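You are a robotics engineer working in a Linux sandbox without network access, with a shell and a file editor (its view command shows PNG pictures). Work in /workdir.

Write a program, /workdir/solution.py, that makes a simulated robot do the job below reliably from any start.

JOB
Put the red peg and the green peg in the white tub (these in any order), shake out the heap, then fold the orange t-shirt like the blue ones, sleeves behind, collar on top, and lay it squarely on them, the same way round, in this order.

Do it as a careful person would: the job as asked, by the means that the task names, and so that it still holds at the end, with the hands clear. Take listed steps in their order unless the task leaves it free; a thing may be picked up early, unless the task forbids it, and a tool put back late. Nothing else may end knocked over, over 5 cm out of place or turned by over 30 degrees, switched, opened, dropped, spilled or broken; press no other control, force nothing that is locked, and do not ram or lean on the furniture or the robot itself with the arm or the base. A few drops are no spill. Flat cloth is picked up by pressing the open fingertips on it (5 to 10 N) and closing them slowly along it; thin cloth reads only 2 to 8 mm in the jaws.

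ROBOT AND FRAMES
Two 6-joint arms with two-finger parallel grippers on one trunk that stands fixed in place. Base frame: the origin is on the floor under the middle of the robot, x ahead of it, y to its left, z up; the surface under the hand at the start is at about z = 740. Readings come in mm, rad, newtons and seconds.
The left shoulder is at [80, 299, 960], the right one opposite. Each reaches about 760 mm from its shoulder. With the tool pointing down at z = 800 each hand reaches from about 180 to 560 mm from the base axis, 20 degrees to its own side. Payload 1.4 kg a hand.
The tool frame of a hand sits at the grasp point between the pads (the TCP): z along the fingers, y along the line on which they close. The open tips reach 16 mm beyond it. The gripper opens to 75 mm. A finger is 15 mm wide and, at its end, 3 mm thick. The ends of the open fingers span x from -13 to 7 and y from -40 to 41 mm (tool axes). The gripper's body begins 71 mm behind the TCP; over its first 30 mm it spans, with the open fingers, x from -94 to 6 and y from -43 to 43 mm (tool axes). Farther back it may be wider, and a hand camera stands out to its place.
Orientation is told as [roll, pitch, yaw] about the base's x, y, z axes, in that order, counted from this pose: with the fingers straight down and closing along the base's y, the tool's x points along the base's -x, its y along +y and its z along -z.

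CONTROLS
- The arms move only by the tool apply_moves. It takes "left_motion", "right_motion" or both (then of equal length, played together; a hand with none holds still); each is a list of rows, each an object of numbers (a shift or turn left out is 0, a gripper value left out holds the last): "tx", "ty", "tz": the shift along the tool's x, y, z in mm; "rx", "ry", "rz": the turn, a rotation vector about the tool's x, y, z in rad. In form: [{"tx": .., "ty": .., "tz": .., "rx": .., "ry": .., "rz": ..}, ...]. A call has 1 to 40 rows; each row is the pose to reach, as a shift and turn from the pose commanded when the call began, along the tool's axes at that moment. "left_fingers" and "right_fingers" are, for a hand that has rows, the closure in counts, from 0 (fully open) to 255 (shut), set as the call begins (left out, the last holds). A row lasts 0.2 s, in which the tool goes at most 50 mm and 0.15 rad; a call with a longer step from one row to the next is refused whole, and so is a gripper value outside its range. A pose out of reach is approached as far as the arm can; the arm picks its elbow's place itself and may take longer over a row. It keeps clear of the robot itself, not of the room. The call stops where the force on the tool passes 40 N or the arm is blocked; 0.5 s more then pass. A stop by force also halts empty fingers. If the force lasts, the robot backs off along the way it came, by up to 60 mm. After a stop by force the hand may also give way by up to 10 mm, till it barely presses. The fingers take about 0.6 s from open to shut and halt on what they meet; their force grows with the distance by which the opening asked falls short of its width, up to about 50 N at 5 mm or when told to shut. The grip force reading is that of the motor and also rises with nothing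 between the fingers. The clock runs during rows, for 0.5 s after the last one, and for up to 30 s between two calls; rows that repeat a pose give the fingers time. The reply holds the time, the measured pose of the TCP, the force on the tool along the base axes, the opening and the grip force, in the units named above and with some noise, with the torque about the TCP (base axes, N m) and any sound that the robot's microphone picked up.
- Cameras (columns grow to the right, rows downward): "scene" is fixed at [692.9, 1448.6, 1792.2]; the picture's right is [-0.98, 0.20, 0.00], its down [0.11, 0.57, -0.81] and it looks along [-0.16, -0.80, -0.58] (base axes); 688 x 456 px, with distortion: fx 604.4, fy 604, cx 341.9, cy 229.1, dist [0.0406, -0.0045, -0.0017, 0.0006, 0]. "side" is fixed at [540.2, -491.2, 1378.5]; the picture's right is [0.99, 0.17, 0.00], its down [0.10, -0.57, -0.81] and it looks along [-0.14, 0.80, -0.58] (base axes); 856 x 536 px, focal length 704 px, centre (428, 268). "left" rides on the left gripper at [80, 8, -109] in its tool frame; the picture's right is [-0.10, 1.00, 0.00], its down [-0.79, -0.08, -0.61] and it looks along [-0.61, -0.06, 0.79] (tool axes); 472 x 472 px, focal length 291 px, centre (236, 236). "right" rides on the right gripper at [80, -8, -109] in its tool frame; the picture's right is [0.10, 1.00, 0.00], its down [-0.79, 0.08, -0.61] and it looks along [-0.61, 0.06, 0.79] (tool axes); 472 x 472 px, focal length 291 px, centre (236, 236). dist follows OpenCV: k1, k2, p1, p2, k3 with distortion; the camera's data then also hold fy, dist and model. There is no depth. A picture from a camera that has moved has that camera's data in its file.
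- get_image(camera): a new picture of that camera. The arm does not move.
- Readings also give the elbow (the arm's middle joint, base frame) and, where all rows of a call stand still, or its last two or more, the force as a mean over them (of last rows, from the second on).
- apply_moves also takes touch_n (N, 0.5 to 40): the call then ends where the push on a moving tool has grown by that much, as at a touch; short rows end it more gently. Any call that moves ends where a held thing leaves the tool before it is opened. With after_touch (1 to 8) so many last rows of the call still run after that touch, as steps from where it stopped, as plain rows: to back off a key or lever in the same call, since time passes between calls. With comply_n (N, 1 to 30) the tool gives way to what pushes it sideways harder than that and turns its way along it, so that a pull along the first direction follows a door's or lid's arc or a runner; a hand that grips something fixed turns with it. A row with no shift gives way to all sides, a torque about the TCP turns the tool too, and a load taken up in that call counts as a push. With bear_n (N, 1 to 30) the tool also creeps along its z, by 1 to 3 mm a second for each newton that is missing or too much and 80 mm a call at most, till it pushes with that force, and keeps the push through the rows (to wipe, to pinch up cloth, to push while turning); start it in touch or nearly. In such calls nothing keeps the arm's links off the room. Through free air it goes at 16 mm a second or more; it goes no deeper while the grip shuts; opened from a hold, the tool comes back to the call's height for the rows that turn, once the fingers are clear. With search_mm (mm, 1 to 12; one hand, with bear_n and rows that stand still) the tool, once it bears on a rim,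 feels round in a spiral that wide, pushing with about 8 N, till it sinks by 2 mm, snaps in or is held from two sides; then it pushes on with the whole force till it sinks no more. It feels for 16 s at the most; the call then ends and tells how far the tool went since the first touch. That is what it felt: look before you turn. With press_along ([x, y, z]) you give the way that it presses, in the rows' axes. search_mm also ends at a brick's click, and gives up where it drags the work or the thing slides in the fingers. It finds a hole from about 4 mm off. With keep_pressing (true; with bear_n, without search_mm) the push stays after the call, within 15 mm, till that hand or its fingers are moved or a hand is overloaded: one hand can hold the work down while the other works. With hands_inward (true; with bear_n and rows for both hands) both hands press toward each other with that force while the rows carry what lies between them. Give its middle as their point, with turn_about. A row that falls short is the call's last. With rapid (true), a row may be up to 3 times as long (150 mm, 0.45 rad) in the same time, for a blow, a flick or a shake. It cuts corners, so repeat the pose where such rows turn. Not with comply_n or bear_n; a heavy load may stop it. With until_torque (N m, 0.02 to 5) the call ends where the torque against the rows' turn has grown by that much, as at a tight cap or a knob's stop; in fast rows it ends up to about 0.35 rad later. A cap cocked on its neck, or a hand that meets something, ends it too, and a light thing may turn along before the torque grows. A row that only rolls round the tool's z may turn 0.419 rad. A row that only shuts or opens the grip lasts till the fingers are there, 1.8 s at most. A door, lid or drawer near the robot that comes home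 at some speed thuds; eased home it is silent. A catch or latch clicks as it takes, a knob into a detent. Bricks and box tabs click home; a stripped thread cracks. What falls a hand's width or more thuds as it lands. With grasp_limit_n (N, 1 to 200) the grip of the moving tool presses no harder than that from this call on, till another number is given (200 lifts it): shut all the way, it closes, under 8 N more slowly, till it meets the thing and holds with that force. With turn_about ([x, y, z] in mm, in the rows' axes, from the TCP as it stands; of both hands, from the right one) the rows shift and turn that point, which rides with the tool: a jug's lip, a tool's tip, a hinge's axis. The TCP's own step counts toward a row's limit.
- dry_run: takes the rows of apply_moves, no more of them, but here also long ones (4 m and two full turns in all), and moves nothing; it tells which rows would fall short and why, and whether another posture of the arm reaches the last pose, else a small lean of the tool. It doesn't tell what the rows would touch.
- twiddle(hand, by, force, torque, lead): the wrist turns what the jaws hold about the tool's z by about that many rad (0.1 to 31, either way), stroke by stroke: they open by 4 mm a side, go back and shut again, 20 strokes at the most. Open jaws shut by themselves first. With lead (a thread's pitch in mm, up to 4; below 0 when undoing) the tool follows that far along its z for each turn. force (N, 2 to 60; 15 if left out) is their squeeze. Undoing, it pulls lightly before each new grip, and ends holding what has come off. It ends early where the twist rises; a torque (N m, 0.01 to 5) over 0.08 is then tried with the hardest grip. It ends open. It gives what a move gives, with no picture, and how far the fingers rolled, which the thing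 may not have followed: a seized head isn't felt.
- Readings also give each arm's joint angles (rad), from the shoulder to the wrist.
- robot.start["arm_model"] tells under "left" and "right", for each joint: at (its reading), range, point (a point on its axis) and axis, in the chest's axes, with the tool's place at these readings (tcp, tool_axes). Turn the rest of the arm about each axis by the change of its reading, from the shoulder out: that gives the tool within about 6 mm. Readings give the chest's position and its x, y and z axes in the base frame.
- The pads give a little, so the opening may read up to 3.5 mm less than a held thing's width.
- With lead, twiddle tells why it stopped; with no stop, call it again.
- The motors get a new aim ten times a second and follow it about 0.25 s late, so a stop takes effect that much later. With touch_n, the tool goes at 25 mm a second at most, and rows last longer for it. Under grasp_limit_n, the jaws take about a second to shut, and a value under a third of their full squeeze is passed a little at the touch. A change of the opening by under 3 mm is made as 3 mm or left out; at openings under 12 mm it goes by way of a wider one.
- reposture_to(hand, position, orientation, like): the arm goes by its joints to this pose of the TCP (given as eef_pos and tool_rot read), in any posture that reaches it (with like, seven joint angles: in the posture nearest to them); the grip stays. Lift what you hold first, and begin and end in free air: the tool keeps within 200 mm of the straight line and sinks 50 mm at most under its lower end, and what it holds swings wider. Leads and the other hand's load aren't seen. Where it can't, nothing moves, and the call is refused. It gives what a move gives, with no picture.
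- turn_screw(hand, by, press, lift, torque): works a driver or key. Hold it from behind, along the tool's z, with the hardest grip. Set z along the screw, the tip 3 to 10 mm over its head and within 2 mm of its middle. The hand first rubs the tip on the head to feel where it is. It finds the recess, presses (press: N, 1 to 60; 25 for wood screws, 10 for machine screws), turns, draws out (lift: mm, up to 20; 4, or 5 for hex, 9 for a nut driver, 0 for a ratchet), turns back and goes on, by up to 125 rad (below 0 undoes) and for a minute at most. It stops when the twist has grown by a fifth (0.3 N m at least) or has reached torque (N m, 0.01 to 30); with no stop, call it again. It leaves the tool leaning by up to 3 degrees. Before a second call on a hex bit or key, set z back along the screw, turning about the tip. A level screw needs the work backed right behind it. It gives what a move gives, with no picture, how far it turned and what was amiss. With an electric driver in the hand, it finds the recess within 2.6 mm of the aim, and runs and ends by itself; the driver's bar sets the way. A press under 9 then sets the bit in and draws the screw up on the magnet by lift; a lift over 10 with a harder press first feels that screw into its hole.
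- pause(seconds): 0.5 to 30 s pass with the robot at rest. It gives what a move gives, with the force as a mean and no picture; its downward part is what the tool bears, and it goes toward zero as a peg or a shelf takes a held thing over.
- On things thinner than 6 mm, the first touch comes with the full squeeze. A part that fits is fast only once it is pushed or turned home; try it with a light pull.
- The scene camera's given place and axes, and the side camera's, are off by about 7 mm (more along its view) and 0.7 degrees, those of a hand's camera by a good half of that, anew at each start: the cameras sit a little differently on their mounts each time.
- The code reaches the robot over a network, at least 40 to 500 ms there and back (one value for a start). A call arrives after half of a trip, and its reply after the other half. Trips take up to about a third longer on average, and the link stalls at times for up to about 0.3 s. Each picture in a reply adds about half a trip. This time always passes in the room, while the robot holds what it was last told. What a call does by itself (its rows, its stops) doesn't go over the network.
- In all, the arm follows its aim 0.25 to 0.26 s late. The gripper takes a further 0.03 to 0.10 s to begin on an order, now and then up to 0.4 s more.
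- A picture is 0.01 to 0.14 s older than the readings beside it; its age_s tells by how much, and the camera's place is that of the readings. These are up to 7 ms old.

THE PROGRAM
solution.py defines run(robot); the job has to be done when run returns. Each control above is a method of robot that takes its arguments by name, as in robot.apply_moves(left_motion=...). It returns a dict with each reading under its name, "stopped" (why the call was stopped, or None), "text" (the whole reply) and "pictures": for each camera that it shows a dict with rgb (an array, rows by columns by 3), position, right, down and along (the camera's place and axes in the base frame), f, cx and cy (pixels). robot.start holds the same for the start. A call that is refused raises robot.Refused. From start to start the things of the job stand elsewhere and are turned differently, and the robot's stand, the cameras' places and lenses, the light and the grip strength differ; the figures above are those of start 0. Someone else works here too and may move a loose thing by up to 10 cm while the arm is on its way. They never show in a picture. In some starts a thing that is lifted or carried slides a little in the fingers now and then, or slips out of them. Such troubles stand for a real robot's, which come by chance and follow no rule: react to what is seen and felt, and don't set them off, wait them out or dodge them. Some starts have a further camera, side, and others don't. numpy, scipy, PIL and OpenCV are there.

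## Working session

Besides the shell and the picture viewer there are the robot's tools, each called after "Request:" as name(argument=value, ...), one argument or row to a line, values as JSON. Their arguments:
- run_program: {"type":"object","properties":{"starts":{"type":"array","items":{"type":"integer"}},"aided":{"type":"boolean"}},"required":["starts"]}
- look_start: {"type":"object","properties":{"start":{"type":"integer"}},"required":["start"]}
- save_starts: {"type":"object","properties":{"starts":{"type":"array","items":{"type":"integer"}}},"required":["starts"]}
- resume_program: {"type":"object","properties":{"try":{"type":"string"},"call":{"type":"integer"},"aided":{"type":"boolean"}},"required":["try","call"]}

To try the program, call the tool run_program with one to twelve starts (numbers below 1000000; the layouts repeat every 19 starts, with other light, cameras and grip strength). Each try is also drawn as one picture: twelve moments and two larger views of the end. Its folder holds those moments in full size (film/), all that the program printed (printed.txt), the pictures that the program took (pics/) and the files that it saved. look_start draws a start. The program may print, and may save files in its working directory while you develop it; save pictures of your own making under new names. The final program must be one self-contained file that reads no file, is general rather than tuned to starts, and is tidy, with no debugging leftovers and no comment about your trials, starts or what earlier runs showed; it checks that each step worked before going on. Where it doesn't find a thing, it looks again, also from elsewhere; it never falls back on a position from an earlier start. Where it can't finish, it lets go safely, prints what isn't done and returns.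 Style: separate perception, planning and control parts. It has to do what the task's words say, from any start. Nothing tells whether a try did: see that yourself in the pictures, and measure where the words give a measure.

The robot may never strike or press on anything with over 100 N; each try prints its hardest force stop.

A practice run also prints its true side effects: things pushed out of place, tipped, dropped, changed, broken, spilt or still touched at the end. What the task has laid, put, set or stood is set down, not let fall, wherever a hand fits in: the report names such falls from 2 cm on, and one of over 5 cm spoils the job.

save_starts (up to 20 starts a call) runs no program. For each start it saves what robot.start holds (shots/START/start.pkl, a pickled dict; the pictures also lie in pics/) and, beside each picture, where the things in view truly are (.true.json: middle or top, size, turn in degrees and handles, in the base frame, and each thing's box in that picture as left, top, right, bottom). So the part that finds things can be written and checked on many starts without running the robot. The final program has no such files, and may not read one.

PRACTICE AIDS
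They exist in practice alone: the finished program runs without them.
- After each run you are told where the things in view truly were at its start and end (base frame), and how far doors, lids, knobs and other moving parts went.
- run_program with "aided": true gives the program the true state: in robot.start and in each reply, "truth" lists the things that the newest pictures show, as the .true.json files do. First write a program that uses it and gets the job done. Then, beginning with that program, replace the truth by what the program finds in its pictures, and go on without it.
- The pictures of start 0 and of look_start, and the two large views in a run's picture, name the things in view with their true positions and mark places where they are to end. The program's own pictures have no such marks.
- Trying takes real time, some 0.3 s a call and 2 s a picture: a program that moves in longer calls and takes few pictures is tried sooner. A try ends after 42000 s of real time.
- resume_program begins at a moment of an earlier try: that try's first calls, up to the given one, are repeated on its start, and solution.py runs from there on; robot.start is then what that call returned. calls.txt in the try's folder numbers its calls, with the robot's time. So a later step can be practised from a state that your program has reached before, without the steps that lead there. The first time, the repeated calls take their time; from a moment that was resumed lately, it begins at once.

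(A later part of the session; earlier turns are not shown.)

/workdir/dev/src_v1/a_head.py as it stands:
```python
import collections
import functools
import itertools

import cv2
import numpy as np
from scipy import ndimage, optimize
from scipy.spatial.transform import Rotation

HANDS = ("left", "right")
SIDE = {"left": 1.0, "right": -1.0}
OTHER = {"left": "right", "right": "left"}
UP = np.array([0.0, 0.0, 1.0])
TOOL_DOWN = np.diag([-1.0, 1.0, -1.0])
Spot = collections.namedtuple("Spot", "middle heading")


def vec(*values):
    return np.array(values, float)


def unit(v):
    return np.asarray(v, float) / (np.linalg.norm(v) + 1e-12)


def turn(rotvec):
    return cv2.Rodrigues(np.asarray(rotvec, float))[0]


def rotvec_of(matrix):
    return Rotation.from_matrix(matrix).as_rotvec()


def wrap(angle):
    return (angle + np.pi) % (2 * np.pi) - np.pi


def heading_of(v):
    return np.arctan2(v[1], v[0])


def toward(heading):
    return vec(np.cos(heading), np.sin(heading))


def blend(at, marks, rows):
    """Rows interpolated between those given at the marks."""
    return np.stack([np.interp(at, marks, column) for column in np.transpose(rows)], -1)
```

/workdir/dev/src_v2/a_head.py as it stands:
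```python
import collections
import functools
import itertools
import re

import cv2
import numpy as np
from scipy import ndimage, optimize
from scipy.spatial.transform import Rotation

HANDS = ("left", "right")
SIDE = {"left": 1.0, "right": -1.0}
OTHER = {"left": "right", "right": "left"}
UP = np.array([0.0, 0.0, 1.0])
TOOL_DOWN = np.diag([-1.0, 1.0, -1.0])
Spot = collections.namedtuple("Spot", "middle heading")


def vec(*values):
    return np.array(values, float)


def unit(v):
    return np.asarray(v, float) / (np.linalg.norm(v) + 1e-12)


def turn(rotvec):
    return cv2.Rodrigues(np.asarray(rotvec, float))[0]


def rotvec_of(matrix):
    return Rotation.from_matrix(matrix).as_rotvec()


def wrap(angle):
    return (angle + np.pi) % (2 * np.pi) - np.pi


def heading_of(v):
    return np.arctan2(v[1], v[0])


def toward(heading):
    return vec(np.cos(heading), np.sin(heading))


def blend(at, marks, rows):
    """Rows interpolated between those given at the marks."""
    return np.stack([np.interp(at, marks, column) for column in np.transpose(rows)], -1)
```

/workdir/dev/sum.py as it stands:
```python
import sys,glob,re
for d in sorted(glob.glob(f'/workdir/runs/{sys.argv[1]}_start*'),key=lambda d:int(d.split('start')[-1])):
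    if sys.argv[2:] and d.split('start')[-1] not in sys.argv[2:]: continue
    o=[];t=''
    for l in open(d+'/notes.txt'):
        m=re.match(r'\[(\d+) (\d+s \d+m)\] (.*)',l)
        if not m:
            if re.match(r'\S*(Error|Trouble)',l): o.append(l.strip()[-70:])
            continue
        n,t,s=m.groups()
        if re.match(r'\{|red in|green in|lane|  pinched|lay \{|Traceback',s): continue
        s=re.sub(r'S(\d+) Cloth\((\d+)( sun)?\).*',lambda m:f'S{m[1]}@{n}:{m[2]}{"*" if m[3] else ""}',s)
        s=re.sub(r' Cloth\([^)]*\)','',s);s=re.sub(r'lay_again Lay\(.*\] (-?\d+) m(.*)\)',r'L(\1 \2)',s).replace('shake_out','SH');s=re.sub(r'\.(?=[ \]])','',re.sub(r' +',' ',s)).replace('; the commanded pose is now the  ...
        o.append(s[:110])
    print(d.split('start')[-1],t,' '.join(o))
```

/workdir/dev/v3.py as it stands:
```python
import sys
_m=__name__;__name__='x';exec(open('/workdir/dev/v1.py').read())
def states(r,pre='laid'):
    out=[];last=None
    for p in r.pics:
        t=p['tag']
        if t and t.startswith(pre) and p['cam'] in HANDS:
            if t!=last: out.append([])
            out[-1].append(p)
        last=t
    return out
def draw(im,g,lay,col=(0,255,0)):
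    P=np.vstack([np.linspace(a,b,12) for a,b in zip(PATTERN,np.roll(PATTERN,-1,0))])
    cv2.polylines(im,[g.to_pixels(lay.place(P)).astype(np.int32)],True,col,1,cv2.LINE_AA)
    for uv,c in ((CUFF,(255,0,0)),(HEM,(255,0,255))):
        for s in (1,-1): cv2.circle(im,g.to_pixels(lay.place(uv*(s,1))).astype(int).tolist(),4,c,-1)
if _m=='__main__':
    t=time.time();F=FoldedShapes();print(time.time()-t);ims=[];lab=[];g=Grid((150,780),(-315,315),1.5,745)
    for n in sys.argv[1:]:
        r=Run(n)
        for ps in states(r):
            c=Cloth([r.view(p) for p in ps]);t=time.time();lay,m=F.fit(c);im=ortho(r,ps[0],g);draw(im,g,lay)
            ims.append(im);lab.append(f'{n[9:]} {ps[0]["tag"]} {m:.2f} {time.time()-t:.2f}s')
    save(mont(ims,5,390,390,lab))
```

```bash
cd /workdir; ls runs/035_start59/pics | wc -l; cat dev/t47.py; python3 dev/sum.py 035 59 77 65 68 51 | cut -c1-1300
```

```text
112
import sys
__name__='x';exec(open('/workdir/dev/v7.py').read())
def why(cloth,layout):
    if layout.misfit>0.3: return 'M'
    front=cloth.print_place is not None
    if not front: cloth.print_place=layout.place(PRINT_PLACE)
    frame = align(cloth, layout)
    body = PATTERN_POINTS[np.abs(PATTERN_POINTS[:, 0]) < 125]
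    top, bottom = cloth.extent(frame, 85 * near_side(frame))
    stray = PATTERN_GRID.read(PATTERN_DEPTH, frame.local(cloth.places)) < -20
    marks = [(-85, 44), (-50, 28), (0, 40), (50, 28), (85, 44)]
    checks = (abs(frame.axes[0, 0]) > 0.7, cloth.covers(frame.place(body)).mean() > 0.88, stray.mean() < 0.04,
              np.linalg.norm((frame.local(cloth.print_place) - PRINT_PLACE) / (28, 55)) < 1, 365 < bottom - top < 425,
              cloth.covers(frame.place(marks)).all(),cloth.covers(frame.place([(132 * near_side(frame), bottom - 24)])).all())
    return ''.join(c for c,k in zip('abspLch',checks) if not k) or 'OK'
for a in sys.argv[1:]:
  for r in runs(a):
    o=[]
    N=open(r.dir+'/notes.txt').read()
    for ps in states(r,'s')[1:]:
        k=int(ps[0]['tag'][1:]);c=Cloth([r.view(p) for p in ps]);lay=F.fit(c);fr='*'*(c.print_place is not None)
        P=[p for h,p,j,n in r.kept.get('pinch',[]) if n==k];w=why(c,lay)
        o.append(w+fr)
        if w=='OK' and fr: break
        o.append('-'+''.join('NF'[int(p[0]>c.middle[0])] for p in P)+'>')
    print(r.name[:3],r.name[9:],' '.join(o))
51 714s 109m Box([ 482 -403] [187 228] 18) SET 0.4 0.15 S1@56:265* SH TROUBLE pinch the cloth is not between the fingers 0.0 75.0 put_down S2@63:278* SH S3@75:903 L(49 0.10) S4@83:1136* L(4 0.10) S5@91:1302 L(-11 0.09) S6@99:1329* tuck_sides Frame([ 407 -231] -2) Box([ 482 -403] [186 230] 18) S7@109:602* stack Box([476 29] [157 422] -38 over 7 fill 0.91) slant 0 swing 63.99999999996034 half 52 l 0/30/0 8/77/-4 22/98/-8 -23/60/40 r 0/-22/0 -42/-22/25 -31/-23/26 -2 END e1.27 s1.07 o0.91 c0.95 m0.12 f0.62 p0.00 | u 85 -98 f 118 -108 top 45 open 0.29 cuffs 4 hem 64 neck -5 SET 0.4 0.4 S8@134:463* SH S9@146:724* L(43 0.11) S10@154:1306 L(4 0.10) S11@162:1286* tuck_sides Frame([ 380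 -234] -6) Box([ 481 -403] [186 228] 18) S12@172:638* stack Box([469 30] [159 426] -38 over 12 fill 0.94) slant 0 swing 63.99999999996038 half 53 l 0/30/-0 13/77/-5 20/99/4 -23/60/40 r 0/-23/-0 -47/-26/18 -38/-30/21  END e1.12 s1.24 o0.56 c0.94 m0.84 f0.60 p0.00 | u 98 -105 f 108 -110 top 42 open 0.29 cuffs -110 hem 88 neck 9 SET 0.7 0.2 S13@193:456* SH S14@205:672 L(-112 0.29) S15@213:1160* L(142 0.11) S16@222:970* L(-96 0.22) right oor: row 22 (row 22: the arm would meet the other arm; short by 32.0 mm and 0.087 rad) TROUBLE pinch a move fell short 44.1 44.1 put_down S17@230:971* L(-100 0.22) STOP stopped 
59 410s 67m Box([ 463 -395] [187 229] 30) SET 0.4 0.15 S1@55:276 SH S2@67:569 L(120 0.32) S3@75:715 L(79 0.24) left oor: row 18 (row 18: the arm would meet the other arm; short by 10.0 mm and 0.0 rad) S4@86:656 L(-90 0.73) left oor: row 8 (row 8: the arm would meet the other arm; short by 26.0 mm and 0.087 rad) S5@97:623 L(-2 0.17) S6@105:1027* L(26 0.29) S7@113:849 L(-112 0.18) S8@121:1021* L(45 0.27) S9@129:1070 L(-94 0.10) S10@137:1264* L(170 0.09) S11@145:1340* L(-94 0.13) S12@153:1180* L(-164 0.09) S13@161:1280 L(-174 0.08) S14@169:1367* tuck_sides Frame([385 206] -174) Box([ 463 -395] [187 229] 30) put_down
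65 553s 89m Box([ 482 -372] [187 230] 10) SET 0.7 0.2 S1@56:301* SH S2@68:980 L(-92 0.10) S3@76:1343* tuck_sides Frame([411 190] -177) Box([ 482 -372] [187 231] 10) S4@86:691* stack Box([478 -38] [168 422] 38 over 8 fill 0.97) slant 0 swing 60.0 half 58 l 0/30/-0 25/75/5 25/93/15 -11/45/40 r 0/-15/-0 -44/-34/10 -44/-34/10 0/-15/40 END e0.41 s0.57 o0.42 c0.67 m0.12 f0.37 p0.00 | u 99 -97 f 120 -104 top 39 open 0.29 cuffs 70 hem 79 neck 7 SET 0.7 0.45 S5@107:451* SH S6@119:604 L(106 0.22) S7@127:1256* L(94 0.15) S8@135:1120* L(-168 0.09) S9@143:1344 L(-178 0.10) S10@151:1333* tuck_sides Frame([413 208] -177) Box([ 482 -372] [187 230] 10) S11@161:699* L(101 0.62) S12@169:884* L(-162 0.12) S13@177:1275 L(-180 0.09) S14@185:1307* tuck_sides Frame([385 230] -175) Box([ 482 -372] [187 231] 10) S15@195:707* L(95 0.56) S16@203:758* L(-9 0.19) S17@211:1219 L(152 0.17) S18@219:1090* L(-124 0.08) put_down
68 646s 97m Box([ 495 -430] [187 230] 16) SET 0.4 0.4 S1@55:295* SH S2@67:982 L(-100 0.09) S3@75:1295* L(178 0.09) S4@83:1262* L(-96 0.12) S5@91:1076* L(-169 0.21) S6@99:1349 L(176 0.11) S7@107:1332* tuck_sides Frame([399 176] -175) Box([ 494 -431] [187 230] 16) S8@117:686* stack Box([468 -37] [170 425] 38 over 6 fill 0.95) slant 12 swing 139.99999999991405 half 59 l 0/30/0 19/64/-1 13/94/9 -23/68/40 r 0/-15/0 -31/-23/11 -39/-31/22  END e0.95 s0.85 o0.61 c0.89 m0.18 f0.38 p0.00 | u 124 -74 f 112 -121 top 51 open 0.30 cuffs 60 hem 144 neck 26 SET 0.7 0.2 S9@138:463* SH S10@150:556 L(-124 0.43) S11@158:1302* L(173 0.13) S12@166:1333 L(-178 0.08) S13@174:1315* tuck_sides Frame([391 178] -173) Box([ 495 -431] [187 229] 16) S14@184:701* L(108 0.63) S15@192:753 L(-9 0.16) S16@201:922* L(90 0.38) S17@209:779* L(58 0.31) S18@217:1018 L(-84 0.11) S19@225:1002* L(-180 0.32) S20@233:932 L(-94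 0.11) S21@241:1062* L(-180 0.20) S22@249:1280 L(-178 0.07) put_down
77 408s 68m Box([ 498 -395] [192 231] -24) SET 0.7 0.2 S1@56:265 SH S2@68:778* L(54 0.17) S3@76:1303 L(-4 0.10) S4@84:1231* L(-11 0.08) S5@92:1345 L(-4 0.10) S6@100:1286* L(0 0.09) S7@108:1305 L(-4 0.08) S8@116:1292* tuck_sides Frame([ 394 -209] -4) Box([ 499 -396] [192 230] -23) S9@126:682* L(60 0.64) S10@134:870 L(-26 0.11) S11@142:1143* L(0 0.20) S12@150:930 L(88 0.31) S13@158:961 L(-100 0.10) S14@166:1401 L(4 0.13) put_down
```

```bash
cd /workdir && COLS=7 python3 dev/v4.py 035 59 77
```

```text
(no output)
```

View /workdir/view/a.png

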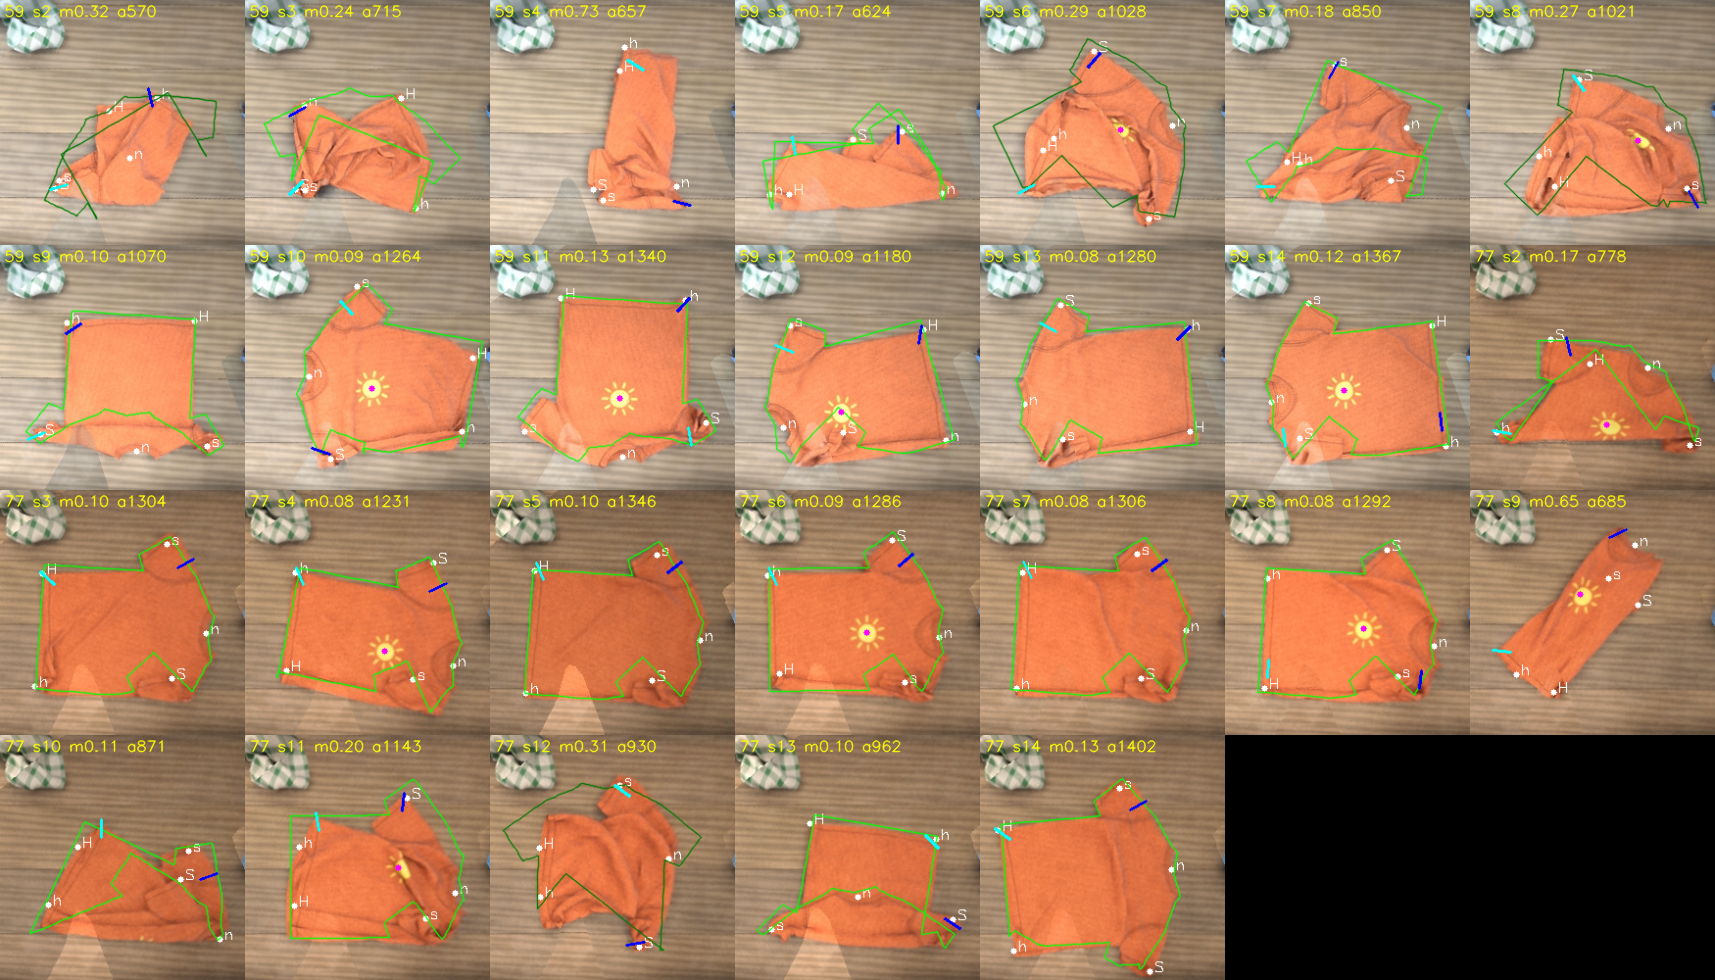

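```bash
cd /workdir && ls src dev runs | head -150 && wc -l src/*.py
```

```text
dev:
ba.py
build.sh
c0.py
c1.py
e1.py
e10.py
e11.py
e12.py
e13.py
e14.py
e2.py
e3.py
e4.py
e5.py
e6.py
e7.py
e8.py
e9.py
ed.py
fake.py
kin0.py
l.sh
last.sh
mont.py
r.sh
res.py
rig0.py
rod.py
spy.py
src_two
src_v1
src_v2
src_v3
src_v4
src_v5
sum.py
t1.py
t10.py
t11.py
t12.py
t13.py
t14.py
t15.py
t16.py
t17.py
t18.py
t19.py
t2.py
t20.py
t21.py
t22.py
t23.py
t24.py
t25.py
t26.py
t27.py
t28.py
t29.py
t3.py
t30.py
t31.py
t32.py
t33.py
t34.py
t35.py
t36.py
t37.py
t38.py
t39.py
t4.py
t40.py
t41.py
t42.py
t43.py
t44.py
t45.py
t46.py
t47.py
t48.py
t49.py
t5.py
t50.py
t51.py
t52.py
t53.py
t54.py
t55.py
t56.py
t57.py
t58.py
t59.py
t6.py
t60.py
t61.py
t62.py
t7.py
t8.py
t9.py
tap.py
v1.py
v2.py
v3.py
v4.py
v5.py
v6.py
v7.py
v8.py
v9.py

runs:
003_start7
004_start0
004_start1
004_start10
004_start11
004_start12
004_start2
004_start3
004_start4
004_start5
004_start6
004_start8
004_start9
005_start0
005_start1
005_start2
005_start3
005_start4
005_start5
006_start6
006_start7
006_start8
007_start0
007_start1
007_start10
007_start11
007_start2
007_start3
007_start4
007_start5
007_start6
007_start7
007_start8
007_start9
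008_start12
008_start13
008_start14
008_start15
008_start16
   50 src/a_head.py
   91 src/b_kin.py
  108 src/c_view.py
  289 src/d_calib.py
   48 src/e_things.py
  133 src/f_cloth.py
  183 src/g_shirt.py
  243 src/m_paths.py
  188 src/n_moves.py
  165 src/r_rig.py
  170 src/s_job.py
  265 src/t_shirt.py
   31 src/u_run.py
 1964 total
```

```bash
cd /workdir && cat src/a_head.py src/t_shirt.py src/u_run.py
```

```text
import collections
import contextlib
import functools
import itertools
import re

import cv2
import numpy as np
from scipy import ndimage, optimize
from scipy.spatial.transform import Rotation

HANDS = ("left", "right")
SIDE = {"left": 1.0, "right": -1.0}
OTHER = {"left": "right", "right": "left"}
UP = np.array([0.0, 0.0, 1.0])
TOOL_DOWN = np.diag([-1.0, 1.0, -1.0])
Spot = collections.namedtuple("Spot", "middle heading")


def vec(*values):
    return np.array(values, float)


def unit(v):
    return np.asarray(v, float) / (np.linalg.norm(v) + 1e-12)


def turn(rotvec):
    return cv2.Rodrigues(np.asarray(rotvec, float))[0]


def rotvec_of(matrix):
    return Rotation.from_matrix(matrix).as_rotvec()


def wrap(angle):
    return (angle + np.pi) % (2 * np.pi) - np.pi


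def heading_of(v):
    return np.arctan2(v[1], v[0])


def toward(heading):
    return vec(np.cos(heading), np.sin(heading))


def blend(at, marks, rows):
    """Rows interpolated between those given at the marks."""
    return np.stack([np.interp(at, marks, column) for column in np.transpose(rows)], -1)


# ---------------------------------------------------------------- control: the t-shirt
TAUT = 3.5


class ClothHands:
    """Pinches cloth up and lets it go."""

    HOVER, CREEP_FROM, CREEP = 75.0, 20.0, 55.0
    EMPTY = 1.0

    def __init__(self, rig):
        self.rig = rig

    def pinch(self, steps, opening=PINCH_OPENING, newtons=6.0):
        """Pinches in the first of the postures."""
        rig = self.rig
        rig.settle()
        down = part_of(steps, 0, 1)
        near = all(np.linalg.norm(rig.aimed_tip(hand) - rig.models[hand].pose(q)[0]) < 40 for hand, q in down.items())
        path = rig.path().wait(2) if near else rig.path().travel(rig.backed_off(down, self.HOVER))
        path.through(rig.backed_off(down, self.CREEP_FROM), 150, ease=False).through(down, self.CREEP, ease=False)
        rig.play(path.press(down, newtons / 2, 1).press(down, newtons, 1), dict.fromkeys(down, opening))
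        path = rig.path().press(down, newtons + 0.5, 4).through(rig.backed_off(down, 15), GENTLE)
        rig.play(path, dict.fromkeys(down, 0))
        self.check_hold(down)

    def pinch_all_layers(self, steps):
        """Pinches with both hands, and harder again where the jaws read too thin for the layers underneath."""
        thin = HANDS
        for opening, newtons in ((TUNE["bite"], TUNE["press"]), (58, 11), (62, 13)):
            self.pinch({hand: steps[hand] for hand in thin}, opening, newtons)
            thin = [hand for hand in HANDS if self.rig.width(hand) < max(3.9, 0.66 * min(self.rig.width(OTHER[hand]), 8))]
            if not thin:
                break

    def holds(self, hand):
        return self.EMPTY < self.rig.width(hand) < 32

    def check_hold(self, hands):
        if not all(self.holds(hand) for hand in hands):
            raise Trouble("the cloth is not between the fingers")

    def release(self, hands, shift=(0, 0), opening=PINCH_OPENING):
        """Opens the fingers, takes them up and away, and returns to where the cameras see the table."""
        rig = self.rig
        path = rig.path().wait(2).through(rig.shifted({hand: vec(*shift, 12) for hand in hands}), GENTLE, ease=False)
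        path.through(rig.backed_off({hand: path.rows[hand][-1:] for hand in hands}, 60), STEADY, ease=False)
        rig.play(path.travel({hand: [OVERVIEW] for hand in hands}), dict.fromkeys(hands, opening))
        rig.settle(hands)

    def let_go(self, hands):
        """Releases wherever the hands have come to stand, going on from there after each stop."""
        rig = self.rig
        for some in (hands, *([hand] for hand in hands), hands):
            busy = [hand for hand in some if self.holds(hand) or np.abs(rig.aim[hand] - OVERVIEW).max() > 0.05]
            with contextlib.suppress(Trouble):
                if busy:
                    rig.grip(dict.fromkeys(busy, PINCH_OPENING))
                    self.release(busy)

    def spanned(self, steps):
        """The postures, set as much farther apart or closer together as the taut cloth has let the hands go."""
        rig = self.rig
        span, aimed = (np.linalg.norm(tip("left") - tip("right")) for tip in (rig.tip, rig.aimed_tip))
        tips = {hand: rig.models[hand].pose(q)[0] for hand, q in steps.items()}
        stretch = (tips["left"] - tips["right"]) * (span / aimed - 1) / 2
        return {hand: rig.path().bent(hand, q, tips[hand] + SIDE[hand] * stretch) for hand, q in steps.items()}

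    @staticmethod
    def shake(path, steps):
        """Goes up through the first two postures, then jerks between the second and the third."""
        path.through(part_of(steps, 0, 2), 380).pull(TAUT * (len(steps) == 2))
        for index in (2, 1, 2, 1):
            path.through(part_of(steps, index, index + 1), 2000, ease=False)
        return path


class ShirtWork:
    """Opens the heap out, folds it, and lays it on the pile. Each step is chosen by how the shirt is seen to lie."""

    INSETS = PINCH_INSET + 13.0 * np.arange(5)

    def __init__(self, rig, lookout):
        self.rig, self.lookout = rig, lookout
        self.hands, self.shapes = ClothHands(rig), FoldedShapes()
        self.pile, self.lane = None, 0.0
        self.strip_heading, self.guesses_left, self.misses = None, 0, 0

    def locate_pile(self):
        """Finds the pile, and the lane beside it in which the shirt is spread."""
        self.pile, _ = self.lookout.search(find_pile, "blue pile", "right", 500, self.pile and self.pile.middle)
        self.rig.things["pile"] = (self.pile.middle, 155)
        self.lane = np.clip(self.pile.corners()[:, 1].max() + 255, -40, 50)

    def survey(self):
        """The shirt as it lies, seen from further places where the usual ones do not show all of it."""
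        views, cloth = self.lookout.overview(OPEN), None
        further = [("right", self.pile.middle), ("left", vec(480, 330)), ("right", vec(600, -150)), ("right", vec(330, -380))]
        while True:
            with contextlib.suppress(Trouble):
                cloth = Cloth(views, z=TABLE_Z + (5 if self.strip_heading is None else 11))
            if cloth and (cloth.outline_seen > 0.9 or not further):
                return cloth
            if not further:
                raise Trouble("the orange t-shirt was not found")
            views.append(self.lookout.look_at(*further.pop(0), 450))

    def fold(self):
        """Works on the shirt until it lies on the pile. Returns its flaws there."""
        self.strip_heading, self.guesses_left = None, 0
        for _ in range(TUNE["rounds"]):
            try:
                stacked = self.advance(self.survey())
                self.misses = 0
                if stacked:
                    return self.inspect()
            except Trouble:
                self.put_down()
                self.misses += 1
                if self.misses > 5:
                    raise
        raise Trouble("the t-shirt did not come to lie flat")

    def advance(self, cloth):
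        """Does the next step. Returns whether that was the last one."""
        heading, self.strip_heading = self.strip_heading, None
        strip = heading is not None and self.misses < 3 and neat_strip(cloth, heading)
        if strip:
            self.strip_heading = heading
            self.stack(strip)
            return True
        layout = self.shapes.fit(cloth)
        frame = self.misses < 2 and open_frame(cloth, layout)
        if frame:
            self.strip_heading = self.tuck_sides(cloth, frame)
            with contextlib.suppress(Trouble):
                self.locate_pile()
        elif self.guesses_left > (not layout.is_known) and cloth.area > 42e3 and self.lay_again(cloth, layout):
            self.guesses_left = 3 if layout.is_known else self.guesses_left - 1
        else:
            self.shake_out(cloth)
            self.guesses_left = 3
        return False

    def in_turn(self, choices):
        """The choices, beginning with a later one after each miss."""
        first = self.misses % max(len(choices), 1)
        return choices[first:] + choices[:first]

    def reachable(self, hand, tip, least):
        """A pinch as near to a corner as the hand can get."""
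        goals = [pinch_goal(tip, inset) for inset in self.INSETS if inset >= least]
        return next((goal for goal in goals if self.rig.try_plan({hand: [goal]})[0]), goals[-1])

    def shake_out(self, cloth):
        """One hand lifts the shirt by a corner and shakes it; the other then takes what hung lowest."""
        rig = self.rig
        for goal in self.in_turn(first_holds(cloth, self.pile)):
            steps, _ = min((rig.try_plan({hand: [goal]}) for hand in HANDS), key=lambda planned: planned[1])
            if steps:
                break
        else:
            raise Trouble("the t-shirt is out of reach")
        self.hands.pinch(steps)
        (holder,) = steps
        steps = rig.plan({holder: trail_goals(holder, goal.point[:2], self.lane)})
        path = self.hands.shake(rig.path(), steps)
        rig.play(path.through(part_of(steps, 3, 4), 330).through(part_of(steps, 4), 330))
        self.hands.check_hold([holder])
        taker, held = OTHER[holder], rig.tip(holder)[:2]
        tip = Cloth([rig.look(taker)]).farthest_from(held + (0, 150 * SIDE[holder]))
        if self.pile.outside(tip.middle) < 25:
            raise Trouble("the t-shirt's end lies against the pile")
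        self.hands.pinch(rig.plan({taker: [pinch_goal(tip, PINCH_INSET - 4)]}))
        grips = {hand: Grip(Spot(rig.tip(hand)[:2], rig.jaw(hand)), None) for hand in HANDS}
        spread = Spread(grips, self.lane)
        self.lay(rig.plan({hand: spread.lifting(hand) + spread.laying(hand) for hand in HANDS}, holding=True))

    def lay_again(self, cloth, layout):
        """Takes the shirt by better holds and lays it anew. Returns whether any were in reach."""
        for grips, inset in itertools.product(self.in_turn(grip_choices(cloth, layout, self.pile)[:6]), self.INSETS[:4]):
            spread = Spread(grips, self.lane)
            steps, _ = self.rig.try_plan({hand: [self.reachable(hand, grips[hand].tip, inset)]
                                          + spread.lifting(hand) + spread.laying(hand) for hand in HANDS})
            if steps:
                self.hands.pinch(steps)
                self.lay(part_of(steps, 1))
                return True
        return False

    def lay(self, steps):
        rig = self.rig
        rig.play(self.hands.shake(rig.path(), steps))
        self.hands.check_hold(HANDS)
        steps = self.hands.spanned(part_of(steps, 3))
        path = rig.path().pull(TAUT).through(part_of(steps, 0, 1), 350).through(part_of(steps, 1), 330)
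        rig.play(path.pull(TAUT).wait(1).pull(0))
        self.hands.release(HANDS, (-12, 0))

    def tuck_sides(self, cloth, frame):
        """Folds both sides behind. Returns the heading of the collar, which then points slantwise away."""
        rig = self.rig
        for strip in strip_frames(near_side(frame), self.pile):
            steps, _ = rig.try_plan(tuck_goals(cloth, frame, TUNE["width"], strip))
            if steps and rig.try_plan(middle_goals(Frame(strip.place((0, 18)), strip.angle), 60))[0]:
                break
        else:
            raise Trouble("the fold line is out of reach")
        self.hands.pinch(steps, TUNE["pleat"])
        rig.play(rig.path().through(part_of(steps, 1, 2), 200).pull(TAUT))
        self.hands.check_hold(HANDS)
        steps = self.hands.spanned(part_of(steps, 2))
        path = rig.path().pull(TAUT).through(part_of(steps, 0, 2), 150).wait(1).pull(TAUT)
        rig.play(path.through(part_of(steps, 2), 130).pull(TAUT / 2).wait(1).pull(0))
        self.hands.release(HANDS, 12 * near_side(frame) * strip.axes[:, 0], 24)
        return strip.collar_heading

    def stack(self, strip):
        rig = self.rig
        line = Frame(strip.place((0, TUNE["mid"] - strip.size[1] / 2)), strip.angle)
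        for half in strip.size[0] / 2 - TUNE["inset"] + vec(0, 4, 8, 12):
            if rig.try_plan(middle_goals(line, half))[0]:
                break
        else:
            raise Trouble("the hands have no room side by side")
        for ease in range(0, 70, 4):
            carry = Carry(line, half, self.pile, ease)
            if all(rig.reaches("left", goal) for goal in carry.goals["left"]) and (steps := rig.try_plan(carry.goals)[0]):
                break
        else:
            raise Trouble("the pile is out of reach")
        rig.robot.note("slant", ease, "swing", carry.swing, "half", round(half), angles(rig, steps, carry.goals))
        self.hands.pinch_all_layers(steps)
        rig.play(rig.path().through(part_of(steps, 1, 2), TUNE["rise"]))
        rig.play(rig.path().through(part_of(steps, 2, 4), 150))
        self.hands.check_hold(HANDS)
        path = rig.path().wait(3)
        for index, rows in ((4, 2), (5, 1), (6, 1)):
            path.through(part_of(steps, index, index + 1), GENTLE, ease=False, rows=rows * (carry.swing > 0))
        rig.play(path.through(part_of(steps, 7), GENTLE))
        self.hands.release(HANDS, -12 * toward(self.pile.collar_heading), 28)

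    def inspect(self):
        shut, view = self.lookout.look_down("right", self.pile.place((0, -15)))
        flaws = packet_flaws(Cloth([shut, view], z=PILE_Z + 6), self.pile)
        blue = view.on_level(pixels_of(shrink(view.colours().blue & ~view.hidden, 3)), PILE_Z)[:, :2]
        beside = self.pile.outside(blue)
        return {**flaws, "place": ((beside > 25) & (beside < 120)).sum() / 600}

    def put_down(self):
        """After a mishap, one hand takes what it still holds to the middle of the table, and both let go."""
        rig = self.rig
        lifting = [hand for hand in HANDS if self.hands.holds(hand) and rig.tip(hand)[2] > TABLE_Z + 55]
        with contextlib.suppress(Trouble):
            rig.settle()
            for hand in lifting[-1:]:
                self.hands.let_go([OTHER[hand]])
                points = [over((TRAIL_X + 30, self.lane + y * SIDE[hand]), z) for y, z in ((0, 420), (-120, 330), (120, 50))]
                goals = [Goal(point, natural_jaw(hand, point), 1.0, sway=0.5) for point in points]
                steps = rig.plan({hand: goals})
                path = rig.path().through(rig.shifted({hand: max(TABLE_Z + 300 - rig.tip(hand)[2], 0) * UP}), STEADY)
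                rig.play(path.travel(steps, STEADY).through(part_of(steps, 1), STEADY))
        self.hands.let_go(HANDS)


# ---------------------------------------------------------------- control: the job
ALLOWED_FLAWS = (0.9, 0.95, 1.0, 1.0)


def fold_neatly(shirt):
    """Folds the shirt onto the pile, and does it over where it does not lie neatly there."""
    shirt.locate_pile()
    for allowed in ALLOWED_FLAWS:
        flaws = shirt.fold()
        if max(flaws.values()) <= allowed:
            return
    raise Trouble(f"it lies on the pile, but is off in its {max(flaws, key=flaws.get)}")


def run(robot):
    rig = Rig(robot)
    lookout = Lookout(rig)
    pegs, shirt = PegWork(rig, lookout), ShirtWork(rig, lookout)
    steps = [("looking over the table", lookout.calibrate),
             ("putting the pegs in the tub", lambda: pegs.stow(("red", "green"))),
             ("folding the t-shirt onto the pile", lambda: fold_neatly(shirt))]
    for index, (_, step) in enumerate(steps):
        try:
            step()
        except Trouble as trouble:
            shirt.put_down()
            print(f"Not done: {'; '.join(name for name, _ in steps[index:])} ({trouble}).")
            return
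    print("Done.")
```

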